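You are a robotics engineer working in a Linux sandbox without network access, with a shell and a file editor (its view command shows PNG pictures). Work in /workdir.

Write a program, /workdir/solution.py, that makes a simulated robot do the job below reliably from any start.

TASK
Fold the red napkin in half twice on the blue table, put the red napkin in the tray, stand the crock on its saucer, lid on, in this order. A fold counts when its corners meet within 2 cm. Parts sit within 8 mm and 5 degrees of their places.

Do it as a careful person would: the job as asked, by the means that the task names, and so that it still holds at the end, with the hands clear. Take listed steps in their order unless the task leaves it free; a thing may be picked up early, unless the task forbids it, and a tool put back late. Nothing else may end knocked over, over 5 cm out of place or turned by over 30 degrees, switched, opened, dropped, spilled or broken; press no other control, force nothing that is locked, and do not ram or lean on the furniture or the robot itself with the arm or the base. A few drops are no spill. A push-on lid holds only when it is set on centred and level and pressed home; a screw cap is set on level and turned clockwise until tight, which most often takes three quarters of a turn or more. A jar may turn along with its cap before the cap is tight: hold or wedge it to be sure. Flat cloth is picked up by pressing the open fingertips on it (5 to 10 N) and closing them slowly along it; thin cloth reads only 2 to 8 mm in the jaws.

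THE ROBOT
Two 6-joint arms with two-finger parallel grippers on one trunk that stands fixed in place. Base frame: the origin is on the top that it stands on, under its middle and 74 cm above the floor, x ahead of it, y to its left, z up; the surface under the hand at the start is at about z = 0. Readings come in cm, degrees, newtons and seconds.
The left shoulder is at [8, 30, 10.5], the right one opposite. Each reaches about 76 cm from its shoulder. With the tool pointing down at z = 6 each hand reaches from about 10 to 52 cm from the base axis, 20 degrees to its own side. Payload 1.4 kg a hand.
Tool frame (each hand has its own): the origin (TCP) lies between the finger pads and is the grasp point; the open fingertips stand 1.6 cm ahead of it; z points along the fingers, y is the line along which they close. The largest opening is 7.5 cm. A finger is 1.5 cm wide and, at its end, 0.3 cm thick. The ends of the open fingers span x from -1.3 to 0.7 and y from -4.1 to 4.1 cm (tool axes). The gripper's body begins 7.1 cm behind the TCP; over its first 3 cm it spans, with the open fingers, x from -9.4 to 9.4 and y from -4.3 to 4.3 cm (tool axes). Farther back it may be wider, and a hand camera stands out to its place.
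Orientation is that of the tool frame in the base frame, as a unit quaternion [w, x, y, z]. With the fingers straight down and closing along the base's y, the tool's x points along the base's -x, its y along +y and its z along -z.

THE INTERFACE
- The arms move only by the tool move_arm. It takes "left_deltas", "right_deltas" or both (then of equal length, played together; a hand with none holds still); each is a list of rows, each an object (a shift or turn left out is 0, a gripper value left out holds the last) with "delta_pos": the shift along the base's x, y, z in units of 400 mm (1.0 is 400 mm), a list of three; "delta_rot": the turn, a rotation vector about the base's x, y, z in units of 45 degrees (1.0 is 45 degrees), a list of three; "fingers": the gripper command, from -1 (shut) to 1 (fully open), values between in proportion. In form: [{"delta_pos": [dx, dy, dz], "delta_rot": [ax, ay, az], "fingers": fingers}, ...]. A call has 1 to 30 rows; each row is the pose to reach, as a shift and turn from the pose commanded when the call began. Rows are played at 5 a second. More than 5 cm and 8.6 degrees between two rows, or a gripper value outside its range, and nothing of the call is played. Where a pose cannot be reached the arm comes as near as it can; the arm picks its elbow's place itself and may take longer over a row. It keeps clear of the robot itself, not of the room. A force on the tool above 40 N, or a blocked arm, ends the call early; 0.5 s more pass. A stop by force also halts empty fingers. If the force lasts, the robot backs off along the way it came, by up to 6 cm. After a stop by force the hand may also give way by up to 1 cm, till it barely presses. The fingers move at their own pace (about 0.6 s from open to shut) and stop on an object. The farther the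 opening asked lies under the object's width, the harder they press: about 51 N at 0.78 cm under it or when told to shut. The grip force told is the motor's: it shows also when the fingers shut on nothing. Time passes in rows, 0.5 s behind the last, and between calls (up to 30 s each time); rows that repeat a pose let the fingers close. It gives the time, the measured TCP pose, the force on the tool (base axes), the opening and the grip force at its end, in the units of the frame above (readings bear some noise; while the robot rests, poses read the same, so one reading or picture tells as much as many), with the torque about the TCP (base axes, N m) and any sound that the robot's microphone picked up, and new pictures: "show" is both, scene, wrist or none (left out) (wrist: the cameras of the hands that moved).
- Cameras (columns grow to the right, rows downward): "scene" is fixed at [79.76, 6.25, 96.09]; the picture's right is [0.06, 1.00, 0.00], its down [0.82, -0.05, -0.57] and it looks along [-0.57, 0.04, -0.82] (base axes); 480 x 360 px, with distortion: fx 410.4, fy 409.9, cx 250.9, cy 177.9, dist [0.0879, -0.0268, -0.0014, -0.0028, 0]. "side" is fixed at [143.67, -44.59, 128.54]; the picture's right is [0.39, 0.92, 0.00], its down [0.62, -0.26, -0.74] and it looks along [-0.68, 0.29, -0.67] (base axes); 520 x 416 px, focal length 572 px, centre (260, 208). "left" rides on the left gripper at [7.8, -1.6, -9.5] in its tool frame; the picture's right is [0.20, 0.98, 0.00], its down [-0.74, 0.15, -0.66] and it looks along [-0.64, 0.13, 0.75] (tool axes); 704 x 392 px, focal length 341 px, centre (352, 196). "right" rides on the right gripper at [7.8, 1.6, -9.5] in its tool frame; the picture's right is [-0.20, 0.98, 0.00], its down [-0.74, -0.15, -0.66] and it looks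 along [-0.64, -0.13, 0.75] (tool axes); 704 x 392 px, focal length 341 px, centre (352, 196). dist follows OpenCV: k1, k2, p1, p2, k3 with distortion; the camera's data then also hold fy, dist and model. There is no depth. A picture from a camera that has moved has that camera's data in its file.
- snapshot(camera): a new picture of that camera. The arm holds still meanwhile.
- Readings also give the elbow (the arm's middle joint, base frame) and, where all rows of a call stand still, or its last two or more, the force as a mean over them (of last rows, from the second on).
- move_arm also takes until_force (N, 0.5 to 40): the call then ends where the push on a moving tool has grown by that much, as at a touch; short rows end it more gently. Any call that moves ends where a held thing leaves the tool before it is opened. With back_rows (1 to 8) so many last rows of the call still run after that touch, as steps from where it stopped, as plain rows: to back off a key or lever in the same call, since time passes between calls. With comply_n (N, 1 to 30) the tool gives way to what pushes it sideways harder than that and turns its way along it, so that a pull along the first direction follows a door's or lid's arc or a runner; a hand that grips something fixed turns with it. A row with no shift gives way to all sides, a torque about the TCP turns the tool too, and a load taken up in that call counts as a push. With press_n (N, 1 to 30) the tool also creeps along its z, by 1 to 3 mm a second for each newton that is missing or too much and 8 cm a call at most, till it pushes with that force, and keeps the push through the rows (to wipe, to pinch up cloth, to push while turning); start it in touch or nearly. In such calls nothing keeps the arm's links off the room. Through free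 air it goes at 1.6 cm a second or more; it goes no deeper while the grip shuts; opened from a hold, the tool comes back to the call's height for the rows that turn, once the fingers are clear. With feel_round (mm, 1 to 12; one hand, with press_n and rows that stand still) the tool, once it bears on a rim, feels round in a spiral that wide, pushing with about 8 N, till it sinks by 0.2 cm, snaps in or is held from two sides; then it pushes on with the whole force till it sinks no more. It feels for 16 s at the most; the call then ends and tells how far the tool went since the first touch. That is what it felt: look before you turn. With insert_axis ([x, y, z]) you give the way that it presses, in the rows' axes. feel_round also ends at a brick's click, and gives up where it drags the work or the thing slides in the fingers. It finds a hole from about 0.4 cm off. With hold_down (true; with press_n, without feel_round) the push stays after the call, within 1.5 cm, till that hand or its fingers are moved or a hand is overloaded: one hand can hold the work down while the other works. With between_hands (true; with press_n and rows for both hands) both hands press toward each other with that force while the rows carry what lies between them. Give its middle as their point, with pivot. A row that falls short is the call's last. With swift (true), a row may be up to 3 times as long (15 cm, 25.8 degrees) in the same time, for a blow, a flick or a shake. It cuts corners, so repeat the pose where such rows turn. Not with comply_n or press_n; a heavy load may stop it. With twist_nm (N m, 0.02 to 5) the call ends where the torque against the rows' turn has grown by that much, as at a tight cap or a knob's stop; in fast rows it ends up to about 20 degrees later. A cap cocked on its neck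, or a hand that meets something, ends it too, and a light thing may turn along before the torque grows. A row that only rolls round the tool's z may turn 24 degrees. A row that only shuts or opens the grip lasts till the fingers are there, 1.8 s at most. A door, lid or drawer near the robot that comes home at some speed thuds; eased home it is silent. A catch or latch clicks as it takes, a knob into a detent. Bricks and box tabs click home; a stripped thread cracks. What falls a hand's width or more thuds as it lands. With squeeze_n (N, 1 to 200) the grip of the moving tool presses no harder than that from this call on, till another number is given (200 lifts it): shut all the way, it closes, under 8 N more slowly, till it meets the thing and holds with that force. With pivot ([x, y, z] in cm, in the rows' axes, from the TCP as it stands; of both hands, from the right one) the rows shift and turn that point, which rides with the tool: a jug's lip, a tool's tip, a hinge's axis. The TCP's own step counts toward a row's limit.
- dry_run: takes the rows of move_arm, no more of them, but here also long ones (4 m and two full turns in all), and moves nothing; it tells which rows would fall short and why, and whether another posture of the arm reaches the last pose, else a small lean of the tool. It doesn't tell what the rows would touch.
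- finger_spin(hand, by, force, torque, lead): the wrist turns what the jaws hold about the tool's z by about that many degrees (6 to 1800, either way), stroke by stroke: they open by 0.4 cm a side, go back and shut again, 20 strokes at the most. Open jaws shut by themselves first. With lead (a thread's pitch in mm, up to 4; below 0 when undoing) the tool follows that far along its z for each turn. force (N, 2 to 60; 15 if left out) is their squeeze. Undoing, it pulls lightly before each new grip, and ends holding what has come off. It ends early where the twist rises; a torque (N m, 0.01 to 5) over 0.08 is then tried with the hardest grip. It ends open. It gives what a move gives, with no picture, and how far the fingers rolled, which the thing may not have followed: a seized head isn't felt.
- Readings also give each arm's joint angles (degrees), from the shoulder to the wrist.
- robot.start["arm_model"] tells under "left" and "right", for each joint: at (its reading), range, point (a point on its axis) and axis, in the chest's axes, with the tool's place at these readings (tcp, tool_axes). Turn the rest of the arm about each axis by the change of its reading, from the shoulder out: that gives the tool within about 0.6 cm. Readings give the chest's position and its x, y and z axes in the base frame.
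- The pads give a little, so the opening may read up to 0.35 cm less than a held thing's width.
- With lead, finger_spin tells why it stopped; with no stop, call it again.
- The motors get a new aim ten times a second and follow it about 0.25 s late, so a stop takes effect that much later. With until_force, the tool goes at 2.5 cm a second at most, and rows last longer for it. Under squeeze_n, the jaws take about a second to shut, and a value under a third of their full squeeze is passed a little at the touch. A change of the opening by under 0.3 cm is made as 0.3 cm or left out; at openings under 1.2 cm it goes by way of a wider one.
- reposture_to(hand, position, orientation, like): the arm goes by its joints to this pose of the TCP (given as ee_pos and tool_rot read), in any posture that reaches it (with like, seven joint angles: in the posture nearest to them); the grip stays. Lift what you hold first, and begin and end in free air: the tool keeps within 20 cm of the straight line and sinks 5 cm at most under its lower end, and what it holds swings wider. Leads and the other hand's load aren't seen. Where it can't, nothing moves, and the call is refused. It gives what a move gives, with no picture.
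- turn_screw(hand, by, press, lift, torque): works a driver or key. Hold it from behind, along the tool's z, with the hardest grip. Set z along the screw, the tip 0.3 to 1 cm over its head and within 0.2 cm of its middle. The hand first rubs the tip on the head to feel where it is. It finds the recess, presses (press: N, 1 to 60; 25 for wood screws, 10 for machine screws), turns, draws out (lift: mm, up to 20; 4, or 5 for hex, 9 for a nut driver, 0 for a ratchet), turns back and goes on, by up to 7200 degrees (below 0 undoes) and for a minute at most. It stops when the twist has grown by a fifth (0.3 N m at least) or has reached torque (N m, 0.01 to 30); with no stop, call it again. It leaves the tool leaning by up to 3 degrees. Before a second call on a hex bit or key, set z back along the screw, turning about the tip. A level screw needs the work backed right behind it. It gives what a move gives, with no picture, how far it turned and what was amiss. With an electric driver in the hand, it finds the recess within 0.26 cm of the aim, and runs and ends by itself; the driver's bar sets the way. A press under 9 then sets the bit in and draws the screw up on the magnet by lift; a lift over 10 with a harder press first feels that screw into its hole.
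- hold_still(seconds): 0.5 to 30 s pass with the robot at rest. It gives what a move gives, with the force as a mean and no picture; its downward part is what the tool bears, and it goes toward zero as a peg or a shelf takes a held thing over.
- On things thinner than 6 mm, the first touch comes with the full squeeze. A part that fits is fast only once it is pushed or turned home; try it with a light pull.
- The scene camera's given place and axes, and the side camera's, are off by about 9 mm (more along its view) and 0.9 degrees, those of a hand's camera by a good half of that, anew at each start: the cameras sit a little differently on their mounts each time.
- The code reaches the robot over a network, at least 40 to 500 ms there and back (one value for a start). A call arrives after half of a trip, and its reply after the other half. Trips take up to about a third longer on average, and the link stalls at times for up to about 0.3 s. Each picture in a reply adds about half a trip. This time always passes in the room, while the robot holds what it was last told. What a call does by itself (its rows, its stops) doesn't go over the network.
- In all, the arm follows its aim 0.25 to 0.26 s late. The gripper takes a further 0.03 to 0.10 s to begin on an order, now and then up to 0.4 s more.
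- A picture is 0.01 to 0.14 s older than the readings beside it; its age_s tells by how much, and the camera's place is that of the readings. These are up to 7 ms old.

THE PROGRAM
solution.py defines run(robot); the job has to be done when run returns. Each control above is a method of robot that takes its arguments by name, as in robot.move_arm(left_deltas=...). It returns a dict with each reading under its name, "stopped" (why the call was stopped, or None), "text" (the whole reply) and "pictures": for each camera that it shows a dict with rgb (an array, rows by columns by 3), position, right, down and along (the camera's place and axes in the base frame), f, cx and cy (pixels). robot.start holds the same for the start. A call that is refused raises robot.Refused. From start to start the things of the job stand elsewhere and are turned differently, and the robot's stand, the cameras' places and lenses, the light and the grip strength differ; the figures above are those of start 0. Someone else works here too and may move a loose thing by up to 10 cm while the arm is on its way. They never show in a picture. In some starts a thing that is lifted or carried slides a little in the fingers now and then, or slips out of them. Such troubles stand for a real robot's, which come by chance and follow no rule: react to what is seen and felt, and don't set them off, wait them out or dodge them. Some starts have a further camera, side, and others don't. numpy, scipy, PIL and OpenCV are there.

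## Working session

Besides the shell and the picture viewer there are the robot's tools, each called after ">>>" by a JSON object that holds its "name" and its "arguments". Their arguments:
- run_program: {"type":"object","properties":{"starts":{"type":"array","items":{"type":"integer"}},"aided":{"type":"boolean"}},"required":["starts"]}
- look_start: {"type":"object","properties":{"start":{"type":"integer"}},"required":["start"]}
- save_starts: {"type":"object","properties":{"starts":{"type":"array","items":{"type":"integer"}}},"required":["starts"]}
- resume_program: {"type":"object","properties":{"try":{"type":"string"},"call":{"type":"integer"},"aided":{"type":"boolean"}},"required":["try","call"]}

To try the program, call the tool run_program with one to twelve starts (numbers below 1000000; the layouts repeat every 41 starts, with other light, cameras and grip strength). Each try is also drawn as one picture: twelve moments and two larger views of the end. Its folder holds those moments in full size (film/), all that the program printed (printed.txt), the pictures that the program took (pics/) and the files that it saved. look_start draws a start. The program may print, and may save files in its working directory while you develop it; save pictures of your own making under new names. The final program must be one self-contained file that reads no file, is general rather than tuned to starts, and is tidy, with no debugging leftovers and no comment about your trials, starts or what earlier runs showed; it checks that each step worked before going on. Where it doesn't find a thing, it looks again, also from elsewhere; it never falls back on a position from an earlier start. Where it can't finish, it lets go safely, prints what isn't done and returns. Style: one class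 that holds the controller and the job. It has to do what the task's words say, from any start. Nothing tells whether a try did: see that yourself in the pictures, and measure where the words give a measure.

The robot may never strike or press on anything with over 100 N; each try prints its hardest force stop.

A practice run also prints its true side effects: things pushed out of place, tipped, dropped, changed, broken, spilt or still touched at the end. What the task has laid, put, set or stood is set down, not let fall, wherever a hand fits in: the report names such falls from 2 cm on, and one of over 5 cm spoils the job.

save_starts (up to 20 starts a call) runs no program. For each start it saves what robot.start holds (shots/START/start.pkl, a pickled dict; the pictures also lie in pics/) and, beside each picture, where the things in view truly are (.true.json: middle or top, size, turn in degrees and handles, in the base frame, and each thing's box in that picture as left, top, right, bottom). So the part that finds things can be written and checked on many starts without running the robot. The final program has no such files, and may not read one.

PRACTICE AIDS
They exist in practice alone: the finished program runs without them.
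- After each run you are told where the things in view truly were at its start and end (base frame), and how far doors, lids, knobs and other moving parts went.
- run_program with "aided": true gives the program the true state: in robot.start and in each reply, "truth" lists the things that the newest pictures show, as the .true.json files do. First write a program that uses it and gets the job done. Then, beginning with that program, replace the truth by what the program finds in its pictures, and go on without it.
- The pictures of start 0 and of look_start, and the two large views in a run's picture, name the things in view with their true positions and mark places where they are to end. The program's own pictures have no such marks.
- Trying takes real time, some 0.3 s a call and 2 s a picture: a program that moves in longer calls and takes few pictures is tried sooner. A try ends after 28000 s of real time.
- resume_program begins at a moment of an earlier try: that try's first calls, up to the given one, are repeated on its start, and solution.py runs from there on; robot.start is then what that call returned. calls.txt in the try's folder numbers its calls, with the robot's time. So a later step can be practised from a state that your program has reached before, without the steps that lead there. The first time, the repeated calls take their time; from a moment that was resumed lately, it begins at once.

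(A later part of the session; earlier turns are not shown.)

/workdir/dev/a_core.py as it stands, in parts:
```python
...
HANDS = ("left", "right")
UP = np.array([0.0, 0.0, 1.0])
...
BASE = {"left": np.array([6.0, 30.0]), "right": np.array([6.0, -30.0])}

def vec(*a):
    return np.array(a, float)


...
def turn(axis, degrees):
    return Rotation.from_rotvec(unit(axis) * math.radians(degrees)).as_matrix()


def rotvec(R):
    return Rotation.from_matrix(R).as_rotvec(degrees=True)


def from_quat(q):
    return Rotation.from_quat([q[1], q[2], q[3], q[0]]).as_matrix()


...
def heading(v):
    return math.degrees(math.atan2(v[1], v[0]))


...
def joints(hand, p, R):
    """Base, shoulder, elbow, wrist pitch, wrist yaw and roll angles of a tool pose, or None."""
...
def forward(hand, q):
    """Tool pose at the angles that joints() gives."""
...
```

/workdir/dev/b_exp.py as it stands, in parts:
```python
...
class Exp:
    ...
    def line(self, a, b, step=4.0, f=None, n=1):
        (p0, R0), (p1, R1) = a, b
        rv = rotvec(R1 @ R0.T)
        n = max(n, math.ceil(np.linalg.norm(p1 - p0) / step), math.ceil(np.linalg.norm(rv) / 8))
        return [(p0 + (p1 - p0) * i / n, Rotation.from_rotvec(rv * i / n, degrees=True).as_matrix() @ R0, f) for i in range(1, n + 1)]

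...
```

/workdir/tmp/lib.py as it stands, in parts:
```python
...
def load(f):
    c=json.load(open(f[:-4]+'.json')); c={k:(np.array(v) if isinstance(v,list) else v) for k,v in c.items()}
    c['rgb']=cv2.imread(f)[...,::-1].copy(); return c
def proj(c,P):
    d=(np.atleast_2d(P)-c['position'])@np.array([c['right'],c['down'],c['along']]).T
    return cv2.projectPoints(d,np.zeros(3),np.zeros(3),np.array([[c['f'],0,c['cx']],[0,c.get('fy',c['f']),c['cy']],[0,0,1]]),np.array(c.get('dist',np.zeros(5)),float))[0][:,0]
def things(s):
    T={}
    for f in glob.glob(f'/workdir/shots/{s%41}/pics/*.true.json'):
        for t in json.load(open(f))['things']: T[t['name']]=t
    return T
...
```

View /workdir/tmp/m.png

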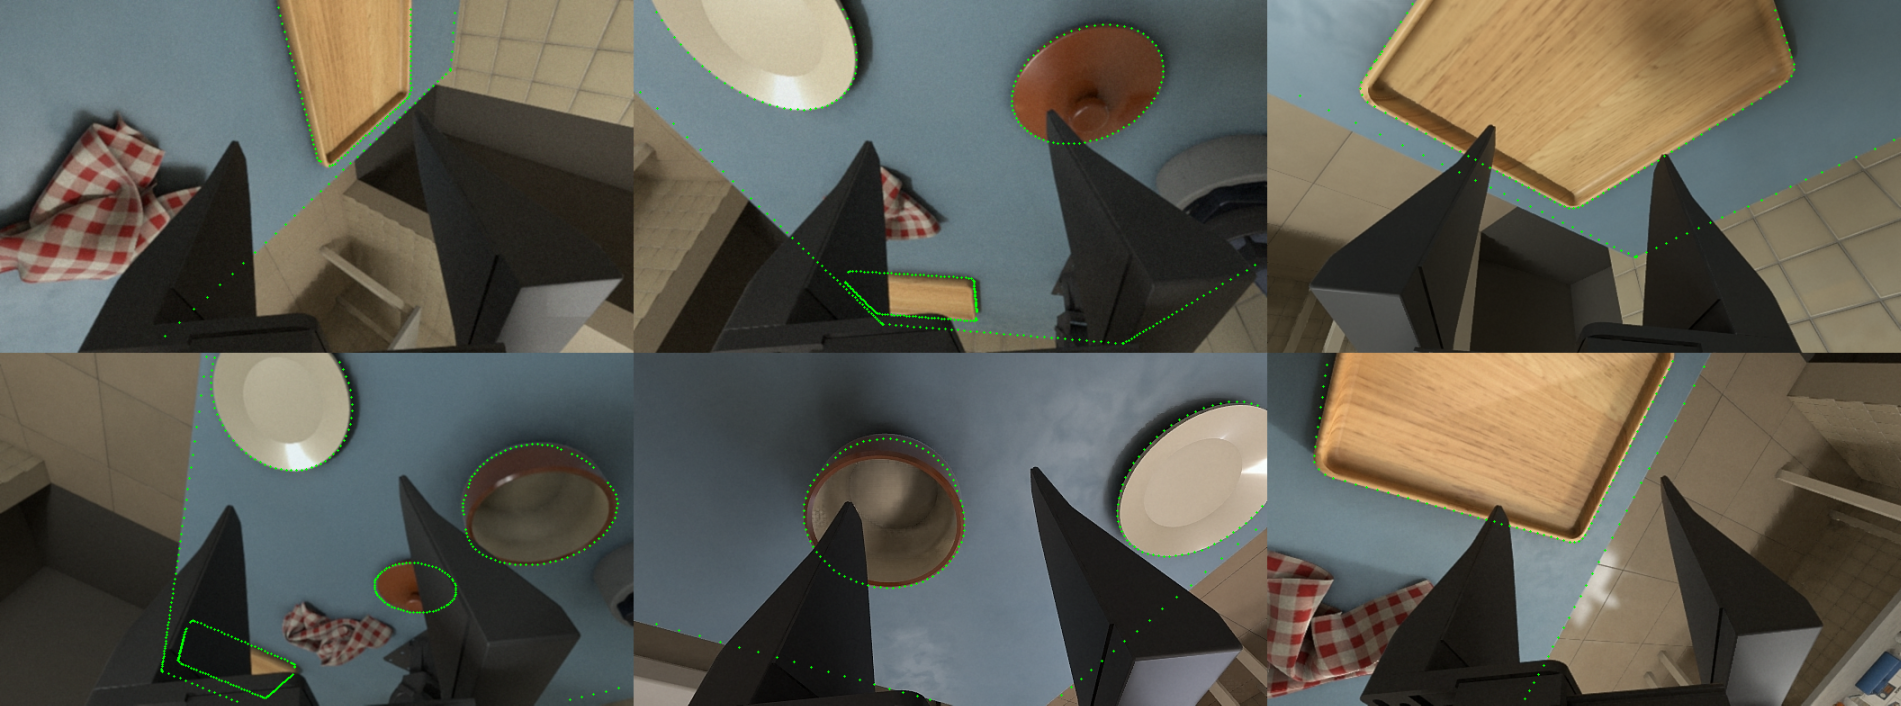

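>>> {"name": "save_starts", "arguments": {"starts": [59,100,141,182,223,46,87,61,102,143,62,103,50,69,55,96,49,64,43,42]}}

```text
shots/59: start.pkl, pics/000_scene.true.json, pics/000_right.true.json, pics/000_left.true.json, pics/000_side.true.json
shots/100: start.pkl, pics/000_scene.true.json, pics/000_right.true.json, pics/000_left.true.json, pics/000_side.true.json
shots/141: start.pkl, pics/000_scene.true.json, pics/000_right.true.json, pics/000_left.true.json, pics/000_side.true.json
shots/182: start.pkl, pics/000_scene.true.json, pics/000_right.true.json, pics/000_left.true.json, pics/000_side.true.json
shots/223: start.pkl, pics/000_scene.true.json, pics/000_right.true.json, pics/000_left.true.json, pics/000_side.true.json
shots/46: start.pkl, pics/000_scene.true.json, pics/000_right.true.json, pics/000_left.true.json, pics/000_side.true.json
shots/87: start.pkl, pics/000_scene.true.json, pics/000_right.true.json, pics/000_left.true.json, pics/000_side.true.json
shots/61: start.pkl, pics/000_scene.true.json, pics/000_right.true.json, pics/000_left.true.json, pics/000_side.true.json
shots/102: start.pkl, pics/000_scene.true.json, pics/000_right.true.json, pics/000_left.true.json, pics/000_side.true.json
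shots/143: start.pkl, pics/000_scene.true.json, pics/000_right.true.json, pics/000_left.true.json, pics/000_side.true.json
shots/62: start.pkl, pics/000_scene.true.json, pics/000_right.true.json, pics/000_left.true.json, pics/000_side.true.json
shots/103: start.pkl, pics/000_scene.true.json, pics/000_right.true.json, pics/000_left.true.json, pics/000_side.true.json
shots/50: start.pkl, pics/000_scene.true.json, pics/000_right.true.json, pics/000_left.true.json, pics/000_side.true.json
shots/69: start.pkl, pics/000_scene.true.json, pics/000_right.true.json, pics/000_left.true.json, pics/000_side.true.json
shots/55: start.pkl, pics/000_scene.true.json, pics/000_right.true.json, pics/000_left.true.json, pics/000_side.true.json
shots/96: start.pkl, pics/000_scene.true.json, pics/000_right.true.json, pics/000_left.true.json, pics/000_side.true.json
shots/49: start.pkl, pics/000_scene.true.json, pics/000_right.true.json, pics/000_left.true.json, pics/000_side.true.json
shots/64: start.pkl, pics/000_scene.true.json, pics/000_right.true.json, pics/000_left.true.json, pics/000_side.true.json
shots/43: start.pkl, pics/000_scene.true.json, pics/000_right.true.json, pics/000_left.true.json, pics/000_side.true.json
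shots/42: start.pkl, pics/000_scene.true.json, pics/000_right.true.json, pics/000_left.true.json, pics/000_side.true.json
```

```bash
cd /workdir; cat > tmp/col.py <<'E'
exec(open('tmp/lib.py').read())
S=sorted(int(s) for s in os.listdir('shots'))
ims=[]
st={}
for s in S:
    d=pickle.load(open(f'shots/{s}/start.pkl','rb')); T=things(s)
    for cam in ('scene','side'):
        c=d['pictures'][cam]; im=c['rgb'].astype(float)+4
        L=np.log(im); F=np.dstack([L[...,0]-L[...,1],L[...,2]-L[...,1],L[...,1]])
        blue=(L[...,2]-L[...,0]>0.15)&(im[...,1]>45)
        ref=np.median(F[blue],0)
        st.setdefault('table',[]).append(ref)
        for n,z,r in (('saucer',1,4),('crock lid',2,3.5),('soup crock',6.5,3),('tray',1,8),('red napkin',2,3)):
            p=np.array(T[n]['centre']); g=np.random.default_rng(0).uniform(-r,r,(200,2))*0.7
            uv=proj(c,np.c_[g+p[:2],np.full(200,z)]).astype(int)
            if uv.min()<0 or uv[:,0].max()>=im.shape[1] or uv[:,1].max()>=im.shape[0]: continue
            v=np.median(F[uv[:,1],uv[:,0]],0)-ref
            if v[0]>0.3: st.setdefault(n,[]).append(v)
    if s>40: ims.append(d['pictures']['scene']['rgb'])
for k,v in st.items(): print(k,len(v),*np.percentile(v,[2,10,50,90,98],axis=0).T)
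cv2.imwrite('tmp/m.png',cv2.resize(np.vstack([np.hstack(ims[i:i+5]) for i in range(0,20,5)])[...,::-1],None,fx=0.7,fy=0.7,interpolation=cv2.INTER_AREA))
E
python3 tmp/col.py
```

```text
table 120 [-0.23 -0.19 -0.16 -0.13 -0.12] [0.04 0.04 0.07 0.09 0.11] [4.41 4.54 4.66 4.83 4.94]
crock lid 114 [0.57 0.65 0.72 0.75 0.78] [-0.65 -0.59 -0.55 -0.44 -0.36] [-0.77 -0.7  -0.58 -0.47 -0.39]
tray 117 [0.34 0.38 0.41 0.43 0.45] [-0.51 -0.49 -0.48 -0.41 -0.33] [-0.37 -0.12  0.15  0.28  0.36]
red napkin 119 [0.34 0.36 0.39 0.42 0.45] [-0.2  -0.18 -0.16 -0.14 -0.13] [-0.64 -0.48 -0.23 -0.06  0.  ]
soup crock 1 [0.53 0.53 0.53 0.53 0.53] [-0.36 -0.36 -0.36 -0.36 -0.36] [-0.28 -0.28 -0.28 -0.28 -0.28]
```

View /workdir/tmp/m.png

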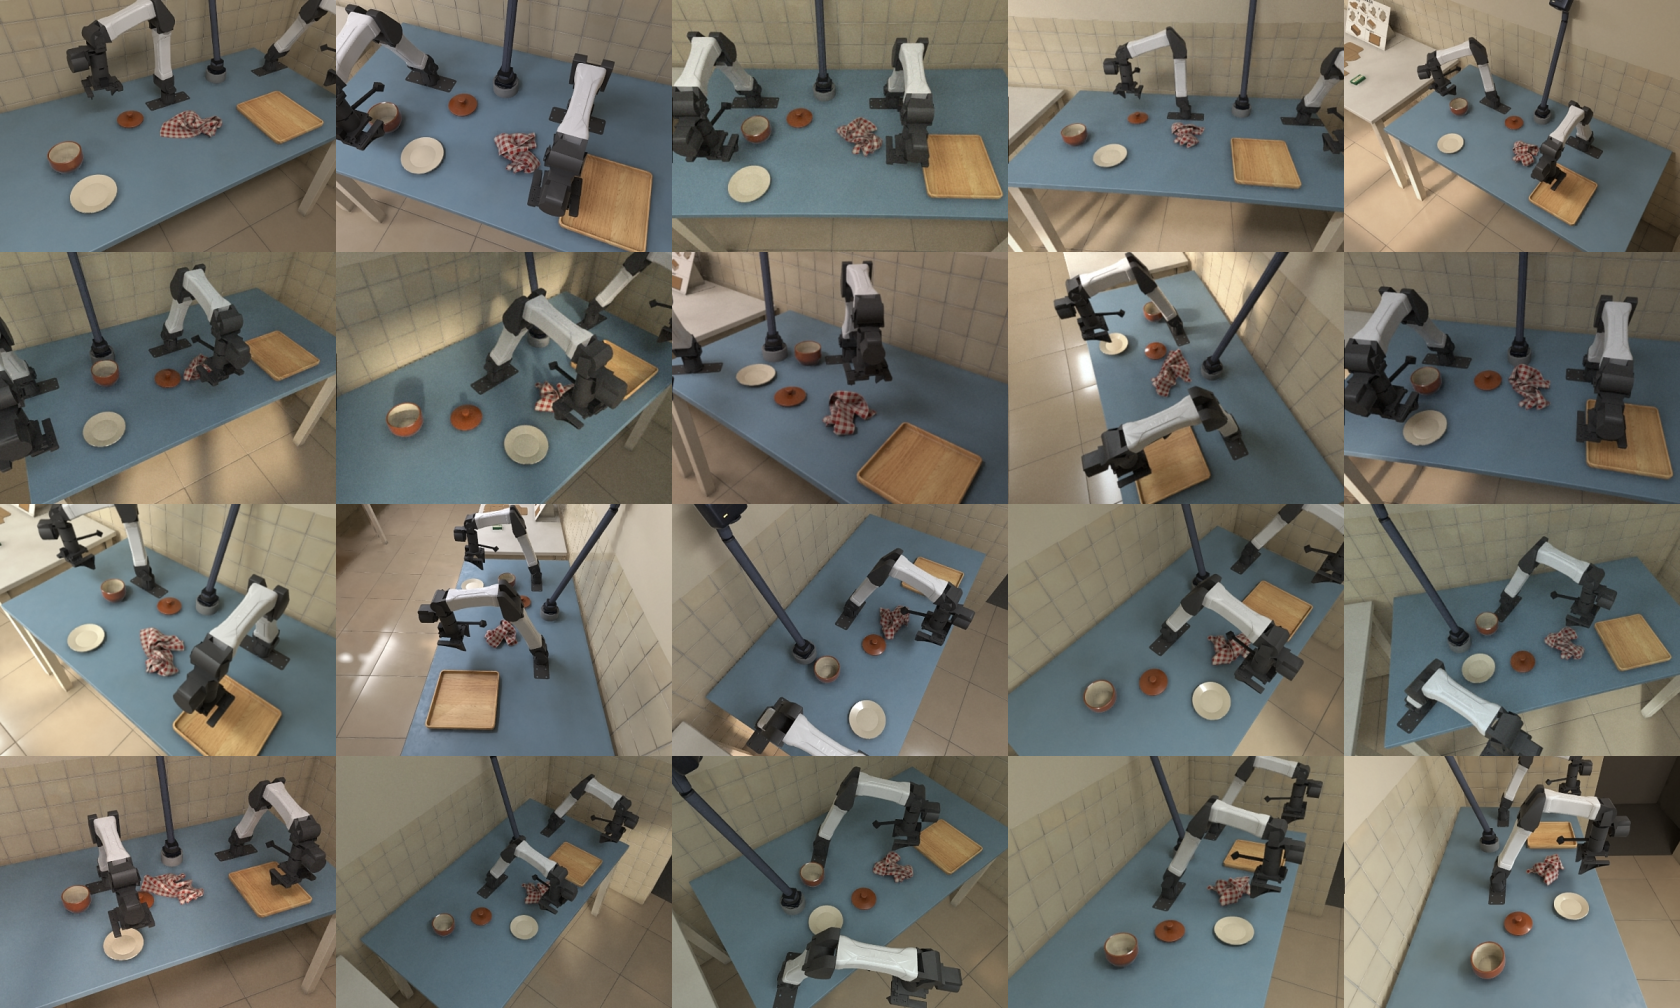

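```bash
cd /workdir; cat > tmp/fing.py <<'E'
exec(open('tmp/lib.py').read())
S=sorted(int(s) for s in os.listdir('shots'))
tips={h:[] for h in HANDS}; acc={h:0 for h in HANDS}
for s in S:
    d=pickle.load(open(f'shots/{s}/start.pkl','rb'))
    for h in HANDS:
        im=d['pictures'][h]['rgb']; acc[h]=acc[h]+(im.max(2)<62)/len(S)
        m=(cv2.GaussianBlur(im.max(2),(0,0),1)<70).astype(np.uint8); t=[]
        for (u,v) in (((250,140),(441,172)) if h=='left' else ((262,168),(455,135))):
            n,lab=cv2.connectedComponents(m[v-35:v+70,u-45:u+45]); k=np.bincount(lab[-1][lab[-1]>0]).argmax() if lab[-1].any() else -1
            yy,xx=np.nonzero(lab==k)
            if len(yy) and yy.min()>0: t+=[xx[yy<yy.min()+3].mean()+u-45+.5,yy.min()+v-35]
        if len(t)==4: tips[h].append(t)
for h in HANDS: t=np.array(tips[h]); print(h,len(t),np.median(t,0),t.std(0))
CAM_AT = {"left": vec(7.83, -1.6, -9.5), "right": vec(7.83, 1.6, -9.5)}
A= {"left": np.array([[0.203, 0.979, 0.0], [-0.739, 0.153, -0.656], [-0.642, 0.133, 0.755]]),"right": np.array([[-0.203, 0.979, 0.0], [-0.739, -0.153, -0.656], [-0.642, -0.133, 0.755]])}
def r(x):
    o=[]
    for h in HANDS:
        d=(np.array([[x[0],-x[1],x[2]],[x[0],x[1],x[2]]])-CAM_AT[h])@A[h].T
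        o+=list((np.c_[352+340.7*d[:,0]/d[:,2],196+340.7*d[:,1]/d[:,2]]).ravel()-np.median(tips[h],0))
    return o
f=optimize.least_squares(r,[0,3.9,1.6]); print(f.x,f.fun)
ims=[cv2.cvtColor((255-acc[h]*255).clip(0,255).astype(np.uint8),cv2.COLOR_GRAY2BGR) for h in HANDS]+[cv2.imread('runs/005_start0/pics/028_left.png'),cv2.imread('runs/005_start0/pics/009_right.png')]
for i in ims:
    for x in range(0,704,50): cv2.line(i,(x,0),(x,392),(0,200,0) if x%100 else (0,0,255),1)
    for x in range(0,392,50): cv2.line(i,(0,x),(704,x),(0,200,0) if x%100 else (0,0,255),1)
cv2.imwrite('tmp/m.png',np.vstack([np.hstack(ims[:2]),np.hstack(ims[2:])]))
E
python3 tmp/fing.py
```

```text
left 58 [251.71 133.5  449.21 169.  ] [10.34  9.02 13.07  8.33]
right 58 [255.87 170.5  452.95 137.  ] [9.39 8.66 9.59 8.9 ]
[0.48 3.96 1.72] [-0.35  1.88 -0.51  0.61 -0.56 -0.89 -0.31 -1.62]
```

View /workdir/tmp/m.png

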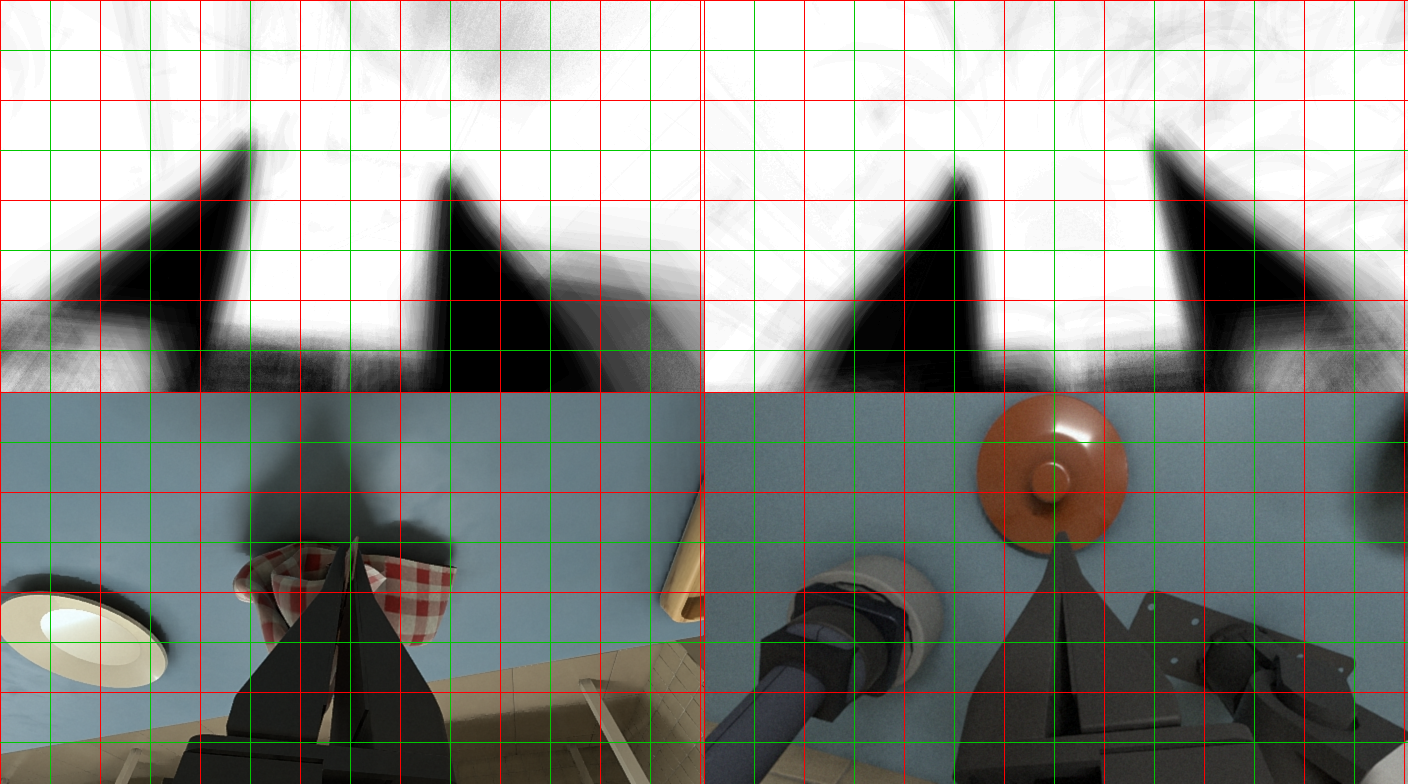

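```bash
cd /workdir; cp dev/a_core.py dev/p1_geom.py; cat >> dev/p1_geom.py <<'E'


def body(hand, q):
    """The arm as balls: rows of x, y, z and radius."""
    az, shoulder, elbow = np.radians(q[:3])
    rad = vec(math.cos(az), math.sin(az), 0)
    link = lambda a: math.sin(a) * rad + math.cos(a) * UP
    s = vec(*BASE[hand], 10.5) + 2 * rad
    e = s + 26.4 * link(shoulder)
    w = e + 25.22 * link(shoulder + elbow - math.radians(13.76))
    p, R = forward(hand, q)
    arm = [s, (s + e) / 2, e, (2 * e + w) / 3, (e + 2 * w) / 3, w]
    return np.vstack([np.c_[arm, np.full(6, 5.5)], np.c_[p + GRIPPER[:, :3] @ R.T, GRIPPER[:, 3]]])


def gap(a, b):
    """Least distance between two sets of balls."""
    return (np.linalg.norm(a[:, None, :3] - b[None, :, :3], axis=2) - a[:, None, 3] - b[None, :, 3]).min()
E
python3 - <<'E'
s=open('/workdir/dev/p1_geom.py').read()
s=s.replace('''

def vec(*a):''','''# Balls that cover the wrist, rail, camera and fingers (tool frame: x, y, z, radius).
GRIPPER = np.array([[-4.4, 0, -17, 5], [-4.4, 0, -10, 4.5], [-4.4, 6, -8.5, 3], [-4.4, -6, -8.5, 3],
                    [8.3, 0, -10, 3], [-2, 0, -4, 3.5], [0, 0, 0, 1.5]])
POLE = np.array([[0, 0, z, 5.0] for z in range(0, 80, 8)])


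def vec(*a):''',1)
open('/workdir/dev/p1_geom.py','w').write(s)
E
cat > dev/p2_vision.py <<'E'


# ---------------------------------------------------------------- cameras and colours

CAMERA_AT = {"left": vec(7.83, -1.6, -9.5), "right": vec(7.83, 1.6, -9.5)}
CAMERA_AXES = {"left": np.array([[0.203, 0.979, 0], [-0.739, 0.153, -0.656], [-0.642, 0.133, 0.755]]),
               "right": np.array([[-0.203, 0.979, 0], [-0.739, -0.153, -0.656], [-0.642, -0.133, 0.755]])}
HAND_LENS = {"f": 340.7, "fy": 340.7, "cx": 352.0, "cy": 196.0, "dist": None}
FINGER = np.array([[0.6, 0, 1.7], [0.6, 0.4, 1.7], [-0.7, 0, 1.7], [0.6, 2.9, -5.9], [0.6, 0, -7.1],
                   [0.6, 2.9, -7.1], [-7, 0, -7.1], [-7, 2.9, -7.1]])


def project(view, points):
    """Pixels and depths of points."""
    d = (np.asarray(points, float) - view["at"]) @ view["axes"].T
    depth = d[..., 2]
    x, y = d[..., 0] / np.maximum(depth, 0.5), d[..., 1] / np.maximum(depth, 0.5)
    if view["dist"] is not None:
        k1, k2, p1, p2, k3 = view["dist"]
        r2 = np.minimum(x * x + y * y, 1.5)
        k = 1 + r2 * (k1 + r2 * (k2 + r2 * k3))
        x, y = x * k + 2 * p1 * x * y + p2 * (r2 + 2 * x * x), y * k + p1 * (r2 + 2 * y * y) + 2 * p2 * x * y
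    return np.stack([view["cx"] + view["f"] * x, view["cy"] + view["fy"] * y], -1), depth


def sample(image, uv, fill=0):
    uv = np.clip(np.asarray(uv, np.float32) - 0.5, -9, 9999)
    if uv.ndim == 2:
        return sample(image, uv[None] + 0.5, fill)[0]
    return cv2.remap(image, uv[..., 0], uv[..., 1], cv2.INTER_LINEAR, borderValue=(fill,) * 4)


def plane(origin, step, shape, z):
    """Points of a level grid; rows run along x and columns along y."""
    i, j = np.indices(shape)
    return np.dstack([origin[0] + i * step, origin[1] + j * step, np.full(shape, float(z))])


def unhidden(at, axes, width, margin):
    """Pixels of a hand camera (placed in the tool frame) that the fingers leave free."""
    free = np.ones((392, 704), np.uint8)
    for side in (-1, 1):
        uv = project(dict(HAND_LENS, at=at, axes=axes), (FINGER + [0, width / 2, 0]) * [1, side, 1])[0]
        cv2.fillConvexPoly(free, cv2.convexHull(uv.astype(np.int32)), 0)
    free[335:, 150:570] = 0
    return cv2.erode(free, np.ones((2 * margin + 1,) * 2, np.uint8))


def tints(rgb):
    """Log red/green, log blue/green and log brightness, each relative to the blue table."""
    im = cv2.GaussianBlur(rgb.astype(np.float32), (0, 0), 0.6) + 4
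    log = np.log(im)
    t = np.dstack([log[..., 0] - log[..., 1], log[..., 2] - log[..., 1], log[..., 1]])
    coarse = t[::3, ::3]
    blue = (coarse[..., 1] - coarse[..., 0] > 0.08) & (coarse[..., 2] > 4.0)
    table = np.median(coarse[blue], axis=0) if blue.sum() > 200 else vec(-0.16, 0.07, 4.66)
    return t - table.astype(np.float32)


def step_up(x, lo, hi):
    return np.clip((x - lo) / (hi - lo), 0, 1)


def materials(t):
    """How much each pixel looks like each material."""
    a, b, light = t[..., 0], t[..., 1], t[..., 2]
    redness, warmth = a + 1.3 * b, a - b
    lit = step_up(light, -1.5, -1.1)
    return {"table": step_up(-warmth, -0.22, -0.12) * step_up(light, -0.9, -0.6),
            "clay": step_up(a, 0.45, 0.58) * step_up(-b, 0.28, 0.38) * step_up(-redness, -0.45, -0.3) * lit,
            "wood": step_up(-b, 0.3, 0.4) * step_up(a, 0.24, 0.3) * step_up(-a, -0.6, -0.5) * step_up(light, -0.8, -0.5),
            "cream": step_up(-b, 0.08, 0.15) * step_up(b, -0.42, -0.35) * step_up(-a, -0.36, -0.3) * step_up(light, -0.1, 0.15),
            "glaze": step_up(-b, 0.15, 0.22) * step_up(b, -0.48, -0.4) * step_up(-a, -0.42, -0.35) * lit,
            "red": step_up(redness, 0.25, 0.45) * step_up(a, 0.45, 0.6) * lit}


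# ---------------------------------------------------------------- the tray and the crockery

RIMS = {"saucer": (7.0, 1.5), "lid": (5.4, 1.2), "crock": (5.3, 6.3)}  # radius and height of the outline
TRAY = (13.0, 12.0, 2.0)  # half length, half width and height of its rim
STUFF = {"saucer": "cream", "lid": "clay", "crock": "clay", "tray": "wood"}
MAP_ORIGIN, MAP_STEP, MAP_SHAPE = (-12.0, -100.0), 0.5, (200, 400)


def outline(name, place):
    """Points round a thing's rim, anticlockwise; place is x, y and, of the tray, its turn."""
    if name in RIMS:
        r, z = RIMS[name]
        a = np.linspace(0, 2 * np.pi, 48, endpoint=False)
        return np.c_[place[0] + r * np.cos(a), place[1] + r * np.sin(a), np.full(48, z)]
    s = np.linspace(-0.85, 0.85, 16)
    one = np.ones(16)
    rim = np.vstack([np.c_[one, s], np.c_[-s, one], np.c_[-one, -s], np.c_[s, -one]]) * TRAY[:2]
    return np.c_[rim, np.full(64, TRAY[2])] @ turn(UP, place[2]).T + vec(place[0], place[1], 0)


def overhead(view, kinds, z):
    """Material maps of a picture, drawn on the level at height z; zero where it shows nothing."""
    points = plane(MAP_ORIGIN, MAP_STEP, MAP_SHAPE, z)
    uv, depth = project(view, points)
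    steep = (view["at"][2] - z) / np.linalg.norm(points - view["at"], axis=2)
    seen = sample(view["free"].astype(np.float32), uv) * (depth > 3) * (steep > 0.35)
    return [(sample(view["is"][k], uv) * seen).astype(np.float32) for k in kinds]


def band(image, inner, outer):
    r = np.hypot(*(np.indices((41, 41)) - 20.0)) * MAP_STEP
    kernel = ((r >= inner) & (r <= outer)).astype(np.float32)
    return cv2.filter2D(image, -1, kernel / kernel.sum(), borderType=cv2.BORDER_CONSTANT)


def likeness(view, name):
    """Map of how well the picture shows the thing at each place, from 0 to 1."""
    if name == "crock":
        glaze, clay, table = overhead(view, ("glaze", "clay", "table"), 6.3)
        fit = band(glaze - table - clay, 0, 4) * np.minimum(1, 2 * band(clay, 4.4, 5.8))
        return np.clip(fit, 0, 1) * np.clip(2.5 * band(table, 6.5, 8.5), 0, 1)
    if name == "napkin":
        red, table = overhead(view, ("red", "table"), 2)
        return np.clip(4 * band(red, 0, 6), 0, 1) * np.clip(1 - band(table, 0, 4), 0, 1)
    stuff, table = overhead(view, (STUFF[name], "table"), 1.5)
    if name == "tray":
        return np.clip(band(stuff - 2 * table, 0, 10), 0, 1)
    r = RIMS[name][0]
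    return np.clip(band(stuff - table, 0, r - 0.5), 0, 1) * np.clip(1.3 * band(table - stuff, r + 0.8, r + 2.5), 0, 1)


def spot(views, name, taken=()):
    """Where the pictures best agree on a thing, or None."""
    maps = [likeness(v, name) for v in views]
    xy = plane(MAP_ORIGIN, MAP_STEP, MAP_SHAPE, 0)[..., :2]
    total = cv2.GaussianBlur(sum(cv2.dilate(m, np.ones((7, 7))) ** 2 for m in maps), (0, 0), 3)
    for place, radius in taken:
        total[np.linalg.norm(xy - place[:2], axis=2) < radius] = 0
    peak = xy[np.unravel_index(total.argmax(), total.shape)]
    weight = sum(m ** 3 for m in maps) * (np.linalg.norm(xy - peak, axis=2) < (8 if name == "tray" else 4))
    if total.max() < 0.15 or weight.sum() <= 0:
        return None
    place = (xy * weight[..., None]).sum((0, 1)) / weight.sum()
    return tray_turn(views, place) if name == "tray" else place


def tray_turn(views, near):
    """The tray's middle and turn, from a rough middle."""
    evidence = sum(w - t for w, t in (overhead(v, ("wood", "table"), 1.5) for v in views))
    i, j = np.round((near - MAP_ORIGIN) / MAP_STEP).astype(int)
    patch = np.tanh(np.pad(evidence, 50)[i:i + 101, j:j + 101])
    grid = (np.indices((69, 69)) - 34.0).transpose(1, 2, 0) * MAP_STEP
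    best = (-np.inf,)
    for angle in range(-90, 90, 4):
        local = np.abs(grid @ turn(UP, angle)[:2, :2])
        inside = (local[..., 0] < TRAY[0]) & (local[..., 1] < TRAY[1])
        fit = cv2.matchTemplate(patch, inside.astype(np.float32), cv2.TM_CCORR)
        shift = np.array(np.unravel_index(fit.argmax(), fit.shape)) - 16
        best = max(best, (fit.max(), *(MAP_ORIGIN + (np.array([i, j]) + shift) * MAP_STEP), angle))
    return vec(*best[1:])


def rim_edges(view, name, place, reach):
    """Rim points that the picture shows against the table: their indices, pixels and normals."""
    rim = outline(name, place)
    uv, depth = project(view, rim)
    along = project(view, rim + 0.01 * (np.roll(rim, -1, 0) - np.roll(rim, 1, 0)))[0] - uv
    if name == "tray":
        along = project(view, rim + 0.01 * np.repeat(rim[1::16] - rim[::16], 16, axis=0))[0] - uv
    normal = np.c_[-along[:, 1], along[:, 0]] / (np.linalg.norm(along, axis=1)[:, None] + 1e-9)
    offsets = np.arange(-reach - 4, reach + 4.1, 0.5)
    line = uv[:, None] + normal[:, None] * offsets[:, None]
    warm, free = sample(view["warm"], line), sample(view["free"], line)
    stuff, table = sample(view["is"][STUFF[name]], line), sample(view["is"]["table"], line)
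    inner = np.maximum(stuff[:, 2:-14], stuff[:, 5:-11])
    outer = np.maximum(table[:, 16:], warm[:, 16:] < -2)
    drop = (warm[:, 6:-10] - warm[:, 10:-6]) * (inner > 0.4) * (outer > 0.4) * free[:, 16:] * free[:, :-16]
    rows = np.arange(len(rim))
    k = np.clip(drop.argmax(1), 1, drop.shape[1] - 2)
    a, m, b = drop[rows, k - 1], drop[rows, k], drop[rows, k + 1]
    found = uv + normal * (offsets[8 + k] + 0.5 * np.clip(0.5 * (a - b) / (a - 2 * m + b - 1e-6), -0.5, 0.5))[:, None]
    # On the near side the wall under the rim would be taken for it.
    outward = rim - vec(place[0], place[1], rim[0, 2])
    sight = view["at"] - rim
    facing = (outward * sight).sum(1) / np.linalg.norm(outward, axis=1) / sight[:, 2]
    limit = {"crock": 0.05, "tray": 0.3}.get(name, 1.5)
    good = (m > 7) & (depth > 4) & (facing < limit) & (sight[:, 2] > 0.4 * np.linalg.norm(sight, axis=1))
    return rows[good], found[good], normal[good]


def fingertips(view):
    """Pixels of the two open fingertips in a hand picture, where they stand out."""
    grey = cv2.GaussianBlur(view["rgb"].max(2), (0, 0), 0.8).astype(np.float32)
    camera = dict(HAND_LENS, at=CAMERA_AT[view["name"]], axes=CAMERA_AXES[view["name"]])
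    found = {}
    for side in (-1, 1):
        u, v = project(camera, tip_point(side, view["width"]))[0].astype(int)
        patch = grey[v - 42:v + 75, u - 55:u + 55]
        dark = np.percentile(patch[-25:], 15)
        level = min(dark + 28, (dark + np.percentile(patch[:40], 30)) / 2)
        count, labels = cv2.connectedComponents((patch < level).astype(np.uint8))
        if not labels[-1].any() or level < dark + 14:
            continue
        rows, cols = np.nonzero(labels == np.bincount(labels[-1][labels[-1] > 0]).argmax())
        top = rows.min()
        if top > 2 and (rows == top + 6).sum() < 18 and 10 < (rows == top + 25).sum() < 42:
            found[side] = vec(cols[rows < top + 3].mean() + u - 54.5, top + v - 42)
    return found


def tip_point(side, width):
    return vec(0.55, side * (width / 2 + 0.18), 1.65)
E
cat > dev/p4_base.py <<'E'


# ---------------------------------------------------------------- controller and job

class Unfinished(Exception):
    """A step of the job could not be done."""


REST = {"left": vec(20, -15, 65, 80, 0, 0), "right": vec(-20, -15, 65, 80, 0, 0)}
SPREAD = np.r_[1.2, 1.2, 1.2, 2, 1.5, 2.5, np.full(3, 0.35), np.full(3, 0.4)]  # of joint and mount errors


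class Job:
    def __init__(self, robot):
        self.robot = robot
        self.state = robot.start
        self.errors = {h: np.zeros(12) for h in HANDS}
        self.errors.update(scene=np.zeros(6), side=np.zeros(6))
        self.aim = {h: self.reading(h) for h in HANDS}
        self.jaws = {h: 7.5 for h in HANDS}
        self.places = {}
        self.tips = {h: [] for h in HANDS}
        self.lookouts = {}

    # ------------------------------------------------------------ moving

    def reading(self, hand):
        return vec(*self.state[hand + "_ee_pos"]), from_quat(self.state[hand + "_tool_rot"])

    def angles(self, hand):
        return joints(hand, *self.reading(hand))

    def pose(self, hand):
        """Where the tool truly is."""
        return forward(hand, self.angles(hand) + self.errors[hand][:6])

    def width(self, hand):
        return self.state[hand + "_width"]

    def command(self, hand, p, R):
        """The joint readings at which the tool truly has this pose."""
        q = joints(hand, np.asarray(p, float), R)
        if q is None:
            raise Unfinished("a place is out of reach")
        q = q - self.errors[hand][:6]
        q[3] = min(q[3], 87.0)
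        return q

    def play(self, tracks, jaws=None, **options):
        """Send each hand through its joint angles, a row each; jaws gives openings in cm, one or one a row."""
        count = max(len(t) for t in tracks.values())
        for first in range(0, count, 30):
            rows = {}
            for hand, track in tracks.items():
                p0, R0 = self.aim[hand]
                opening = np.broadcast_to((jaws or {}).get(hand, self.jaws[hand]), count)
                rows[hand + "_deltas"] = []
                for k in range(first, min(count, first + 30)):
                    p, R = self.aim[hand] = forward(hand, track[min(k, len(track) - 1)])
                    self.jaws[hand] = float(opening[k])
                    rows[hand + "_deltas"].append({"delta_pos": ((p - p0) / 40).tolist(),
                                                   "delta_rot": (rotvec(R @ R0.T) / 45).tolist(),
                                                   "fingers": min(1.0, self.jaws[hand] / 3.75 - 1)})
            self.state = self.robot.move_arm(**rows, **options)
            if self.state["stopped"] or "out of reach" in self.state["text"]:
                for hand in tracks:
                    self.aim[hand] = self.reading(hand)
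                return False
        return True

    def thin(self, routes, step):
        """Rows along finely sampled joint routes, none longer than step cm or the matching turn."""
        lengths = []
        for hand, route in routes.items():
            poses = [forward(hand, q) for q in route]
            lengths.append([max(np.linalg.norm(b[0] - a[0]) / step,
                                np.linalg.norm(rotvec(b[1] @ a[1].T)) / max(7.5, 1.65 * step))
                            for a, b in zip(poses, poses[1:])])
        way = np.r_[0, np.cumsum(np.max(lengths, axis=0) + 1e-6)]
        marks = np.linspace(0, way[-1], math.ceil(way[-1]) + 1)[1:]
        return {h: np.array([np.interp(marks, way, j) for j in np.transpose(r)]).T for h, r in routes.items()}

    def aimed(self, hand):
        return joints(hand, *self.aim[hand])

    def swing(self, goals, jaws=None, step=7.0, **options):
        """Go by the joints to these angles, with empty hands or in free air."""
        routes = {}
        for hand, goal in goals.items():
            route = np.linspace(self.aimed(hand), goal, 21)
            floor = min(forward(hand, route[0])[0][2], forward(hand, goal)[0][2], 14)
            for q in route[1:-1]:
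                while forward(hand, q)[0][2] < floor and q[1] > -30:
                    q[1] -= 1
            routes[hand] = route
        tracks = {h: np.vstack([t, t[-1:]]) for h, t in self.thin(routes, step).items()}
        return self.play(tracks, jaws, swift=step > 4.6, **options)

    def glide(self, ways, jaws=None, step=4.0, **options):
        """Take each hand in straight lines through its list of true poses."""
        routes = {}
        for hand, way in ways.items():
            way = [forward(hand, self.aimed(hand) + self.errors[hand][:6])] + list(way)
            route = [self.aimed(hand)]
            for (p0, R0), (p1, R1) in zip(way, way[1:]):
                spin = rotvec(R1 @ R0.T)
                for s in np.linspace(0, 1, 9)[1:]:
                    R = Rotation.from_rotvec(spin * s, degrees=True).as_matrix() @ R0
                    route.append(self.command(hand, p0 + (p1 - p0) * s, R))
            routes[hand] = route
        return self.play(self.thin(routes, step), jaws, **options)

    def settle(self, goals, within=0.15, tries=3):
        """Take out what the soft joints lag behind these true poses."""
        for _ in range(tries):
            tracks = {}
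            for hand, (p, R) in goals.items():
                if np.linalg.norm(self.pose(hand)[0] - p) > within:
                    tracks[hand] = [self.aimed(hand) + np.clip(self.command(hand, p, R) - self.angles(hand), -2, 2)]
                    tracks[hand][0][3] = min(tracks[hand][0][3], 87.0)
            if not tracks:
                break
            self.play(tracks)

    def hold(self, jaws, rows=1, **options):
        return self.play({h: [self.aimed(h)] * rows for h in jaws}, jaws, **options)

    # ------------------------------------------------------------ seeing

    def placed(self, view, errors=None):
        """The view with its camera where it truly was."""
        e = self.errors[view["name"]] if errors is None else errors
        if view["name"] in HANDS:
            p, R = forward(view["name"], view["q"] + e[:6])
            at, axes = self.mount(view["name"], e)
            return dict(view, at=p + R @ at, axes=axes @ R.T)
        spin = Rotation.from_rotvec(e[3:], degrees=True).as_matrix()
        return dict(view, at=view["given"][0] + e[:3], axes=view["given"][1] @ spin.T)

    def mount(self, hand, errors=None):
        e = self.errors[hand] if errors is None else errors
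        return CAMERA_AT[hand] + e[6:9], CAMERA_AXES[hand] @ Rotation.from_rotvec(e[9:], degrees=True).as_matrix().T

    def view(self, name, picture):
        rgb = np.asarray(picture["rgb"])
        smooth = cv2.GaussianBlur(rgb.astype(np.float32), (0, 0), 0.8)
        view = {"name": name, "rgb": rgb, "f": picture["f"], "fy": picture.get("fy", picture["f"]),
                "cx": picture["cx"], "cy": picture["cy"], "dist": picture.get("dist"),
                "given": (vec(*picture["position"]), np.array([picture["right"], picture["down"], picture["along"]])),
                "tints": tints(rgb), "warm": smooth[..., 0] - smooth[..., 2], "free": np.ones(rgb.shape[:2], np.uint8)}
        view["is"] = materials(view["tints"])
        if name in HANDS:
            view["q"], view["width"] = self.angles(name), self.width(name)
            view["free"] = unhidden(*self.mount(name), view["width"], 7 if self.errors[name].any() else 20)
        return self.placed(view)

    def look(self, name):
        return self.view(name, self.robot.snapshot(camera=name)["pictures"][name])

    def lookout_table(self, hand):
        """Random postures at base angle 0 from which the hand camera looks downward."""
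        if hand not in self.lookouts:
            rng = np.random.default_rng(0)
            rows = []
            for q in rng.uniform([0, -28, 32, 55, -55, -112], [0, 65, 125, 85, 55, 112], (4000, 6)):
                p, R = forward(hand, q)
                at, axes = p + R @ CAMERA_AT[hand], CAMERA_AXES[hand] @ R.T
                if p[2] > 13 and at[2] > 17 and axes[2, 2] < -0.45 and p[0] > 16:
                    rows.append((q, at - vec(*BASE[hand], 0), axes))
            self.lookouts[hand] = [np.array(column) for column in zip(*rows)]
        return self.lookouts[hand]

    def lookout(self, hand, points, width, unlike=(), other=None):
        """Joint angles from which the hand camera shows these points best, and how well."""
        qs, at, axes = self.lookout_table(hand)
        free = unhidden(*self.mount(hand), width, 18)
        free[:14], free[-14:], free[:, :14], free[:, -14:] = 0, 0, 0, 0
        local = points - vec(*BASE[hand], 0)
        ranked = []
        for az in np.clip(heading(local.mean(0)) + np.arange(-30, 31, 10), -95, 95):
            sight = (local @ turn(UP, az))[None] - at[:, None]
            d = np.einsum("nij,nkj->nki", axes, sight)
            uv = (vec(352, 196) + 340.7 * d[..., :2] / np.maximum(d[..., 2:], 0.5)).astype(int)
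            seen = free[np.clip(uv[..., 1], 0, 391), np.clip(uv[..., 0], 0, 703)].mean(1)
            far = np.linalg.norm(sight, axis=2)
            merit = (30 / far * (sight[..., 2] / far) ** 2).min(1) * seen ** 6
            q = qs + vec(az, 0, 0, 0, 0, 0)
            score = merit * np.exp(-np.abs(q - self.aimed(hand)).max(1) / 600)
            for used in unlike:
                score = score * step_up(np.abs(q - used).max(1), 0, 110)
            ranked += [(score[i], merit[i], q[i]) for i in np.argsort(-score)[:6]]
        others = np.vstack([POLE, body(OTHER[hand], self.aimed(OTHER[hand]) if other is None else other)])
        for score, merit, q in sorted(ranked, key=lambda r: -r[0]):
            if gap(body(hand, q)[2:], others) > 4:
                return q - self.errors[hand][:6], merit
        return REST[hand], 0.0

    # ------------------------------------------------------------ finding the things, and the arms' errors

    def visit(self, goals, width=7.5):
        """Pictures from the hand cameras at these joint angles."""
        self.swing(goals, {h: width for h in goals}, step=9.0)
        return [self.look(h) for h in goals]

    def survey(self):
        """Find every thing, and fit the errors of joints and cameras to the things' outlines."""
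        views = [self.view(n, p) for n, p in self.state["pictures"].items()]
        self.glide({h: [(self.pose(h)[0] + 5 * UP, turn(self.pose(h)[1][:, 1], -15) @ self.pose(h)[1])] for h in HANDS})
        for az, side, roll in ((-8, -28, -105), (35, 28, 105)):
            views += self.visit({h: vec(az, -10, 65, 84, side, roll) * MIRROR[h] for h in HANDS})
        fixed = [n for n in ("scene", "side") if n in self.robot.start["pictures"]]
        views += [self.look(n) for n in fixed]
        for az, side, roll in ((70, -28, -105), (-35, 28, 105), (15, 0, 0), (60, 0, 0), None):
            taken = []
            for name, room in (("tray", 15), ("saucer", 8), ("lid", 7), ("crock", 7), ("napkin", 0)):
                self.places[name] = spot(views, name, taken)
                if self.places[name] is not None:
                    taken.append((self.places[name], room))
            if len(taken) == 5:
                break
        return views
E
python3 - <<'E'
s=open('/workdir/dev/p1_geom.py').read()
s=s.replace('UP = np','OTHER = {"left": "right", "right": "left"}\nMIRROR = {"left": np.ones(6), "right": np.array([-1.0, 1, 1, 1, -1, -1])}\nUP = np',1)
open('/workdir/dev/p1_geom.py','w').write(s)
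E
cat > tmp/t.py <<'E'
for f in ('p1_geom','p2_vision','p4_base'): exec(open(f'dev/{f}.py').read())
np.set_printoptions(precision=2,suppress=True,linewidth=200)
for side in (-28,28):
  for roll in (-105,105):
    p,R=forward('left',vec(0,-10,65,84,side,roll)); print(side,roll,p,p+R@CAMERA_AT['left'],(CAMERA_AXES['left']@R.T)[2])
print(forward('left',REST['left']))
E
python3 tmp/t.py
```

```text
-28 -105 [34.08 18.44 41.05] [29.07 16.59 52.26] [ 0.4   0.16 -0.9 ]
-28 105 [36.7  25.95 38.04] [34.01 37.45 41.86] [ 0.21 -0.93 -0.3 ]
28 -105 [36.7  34.05 38.04] [36.09 23.28 44.18] [ 0.03  0.87 -0.49]
28 105 [34.08 41.56 41.05] [26.48 44.14 50.52] [ 0.61 -0.22 -0.76]
(array([30.11, 38.77, 37.52]), array([[-0.6 , -0.34,  0.72],
       [-0.22,  0.94,  0.26],
       [-0.77, -0.  , -0.64]]))
```

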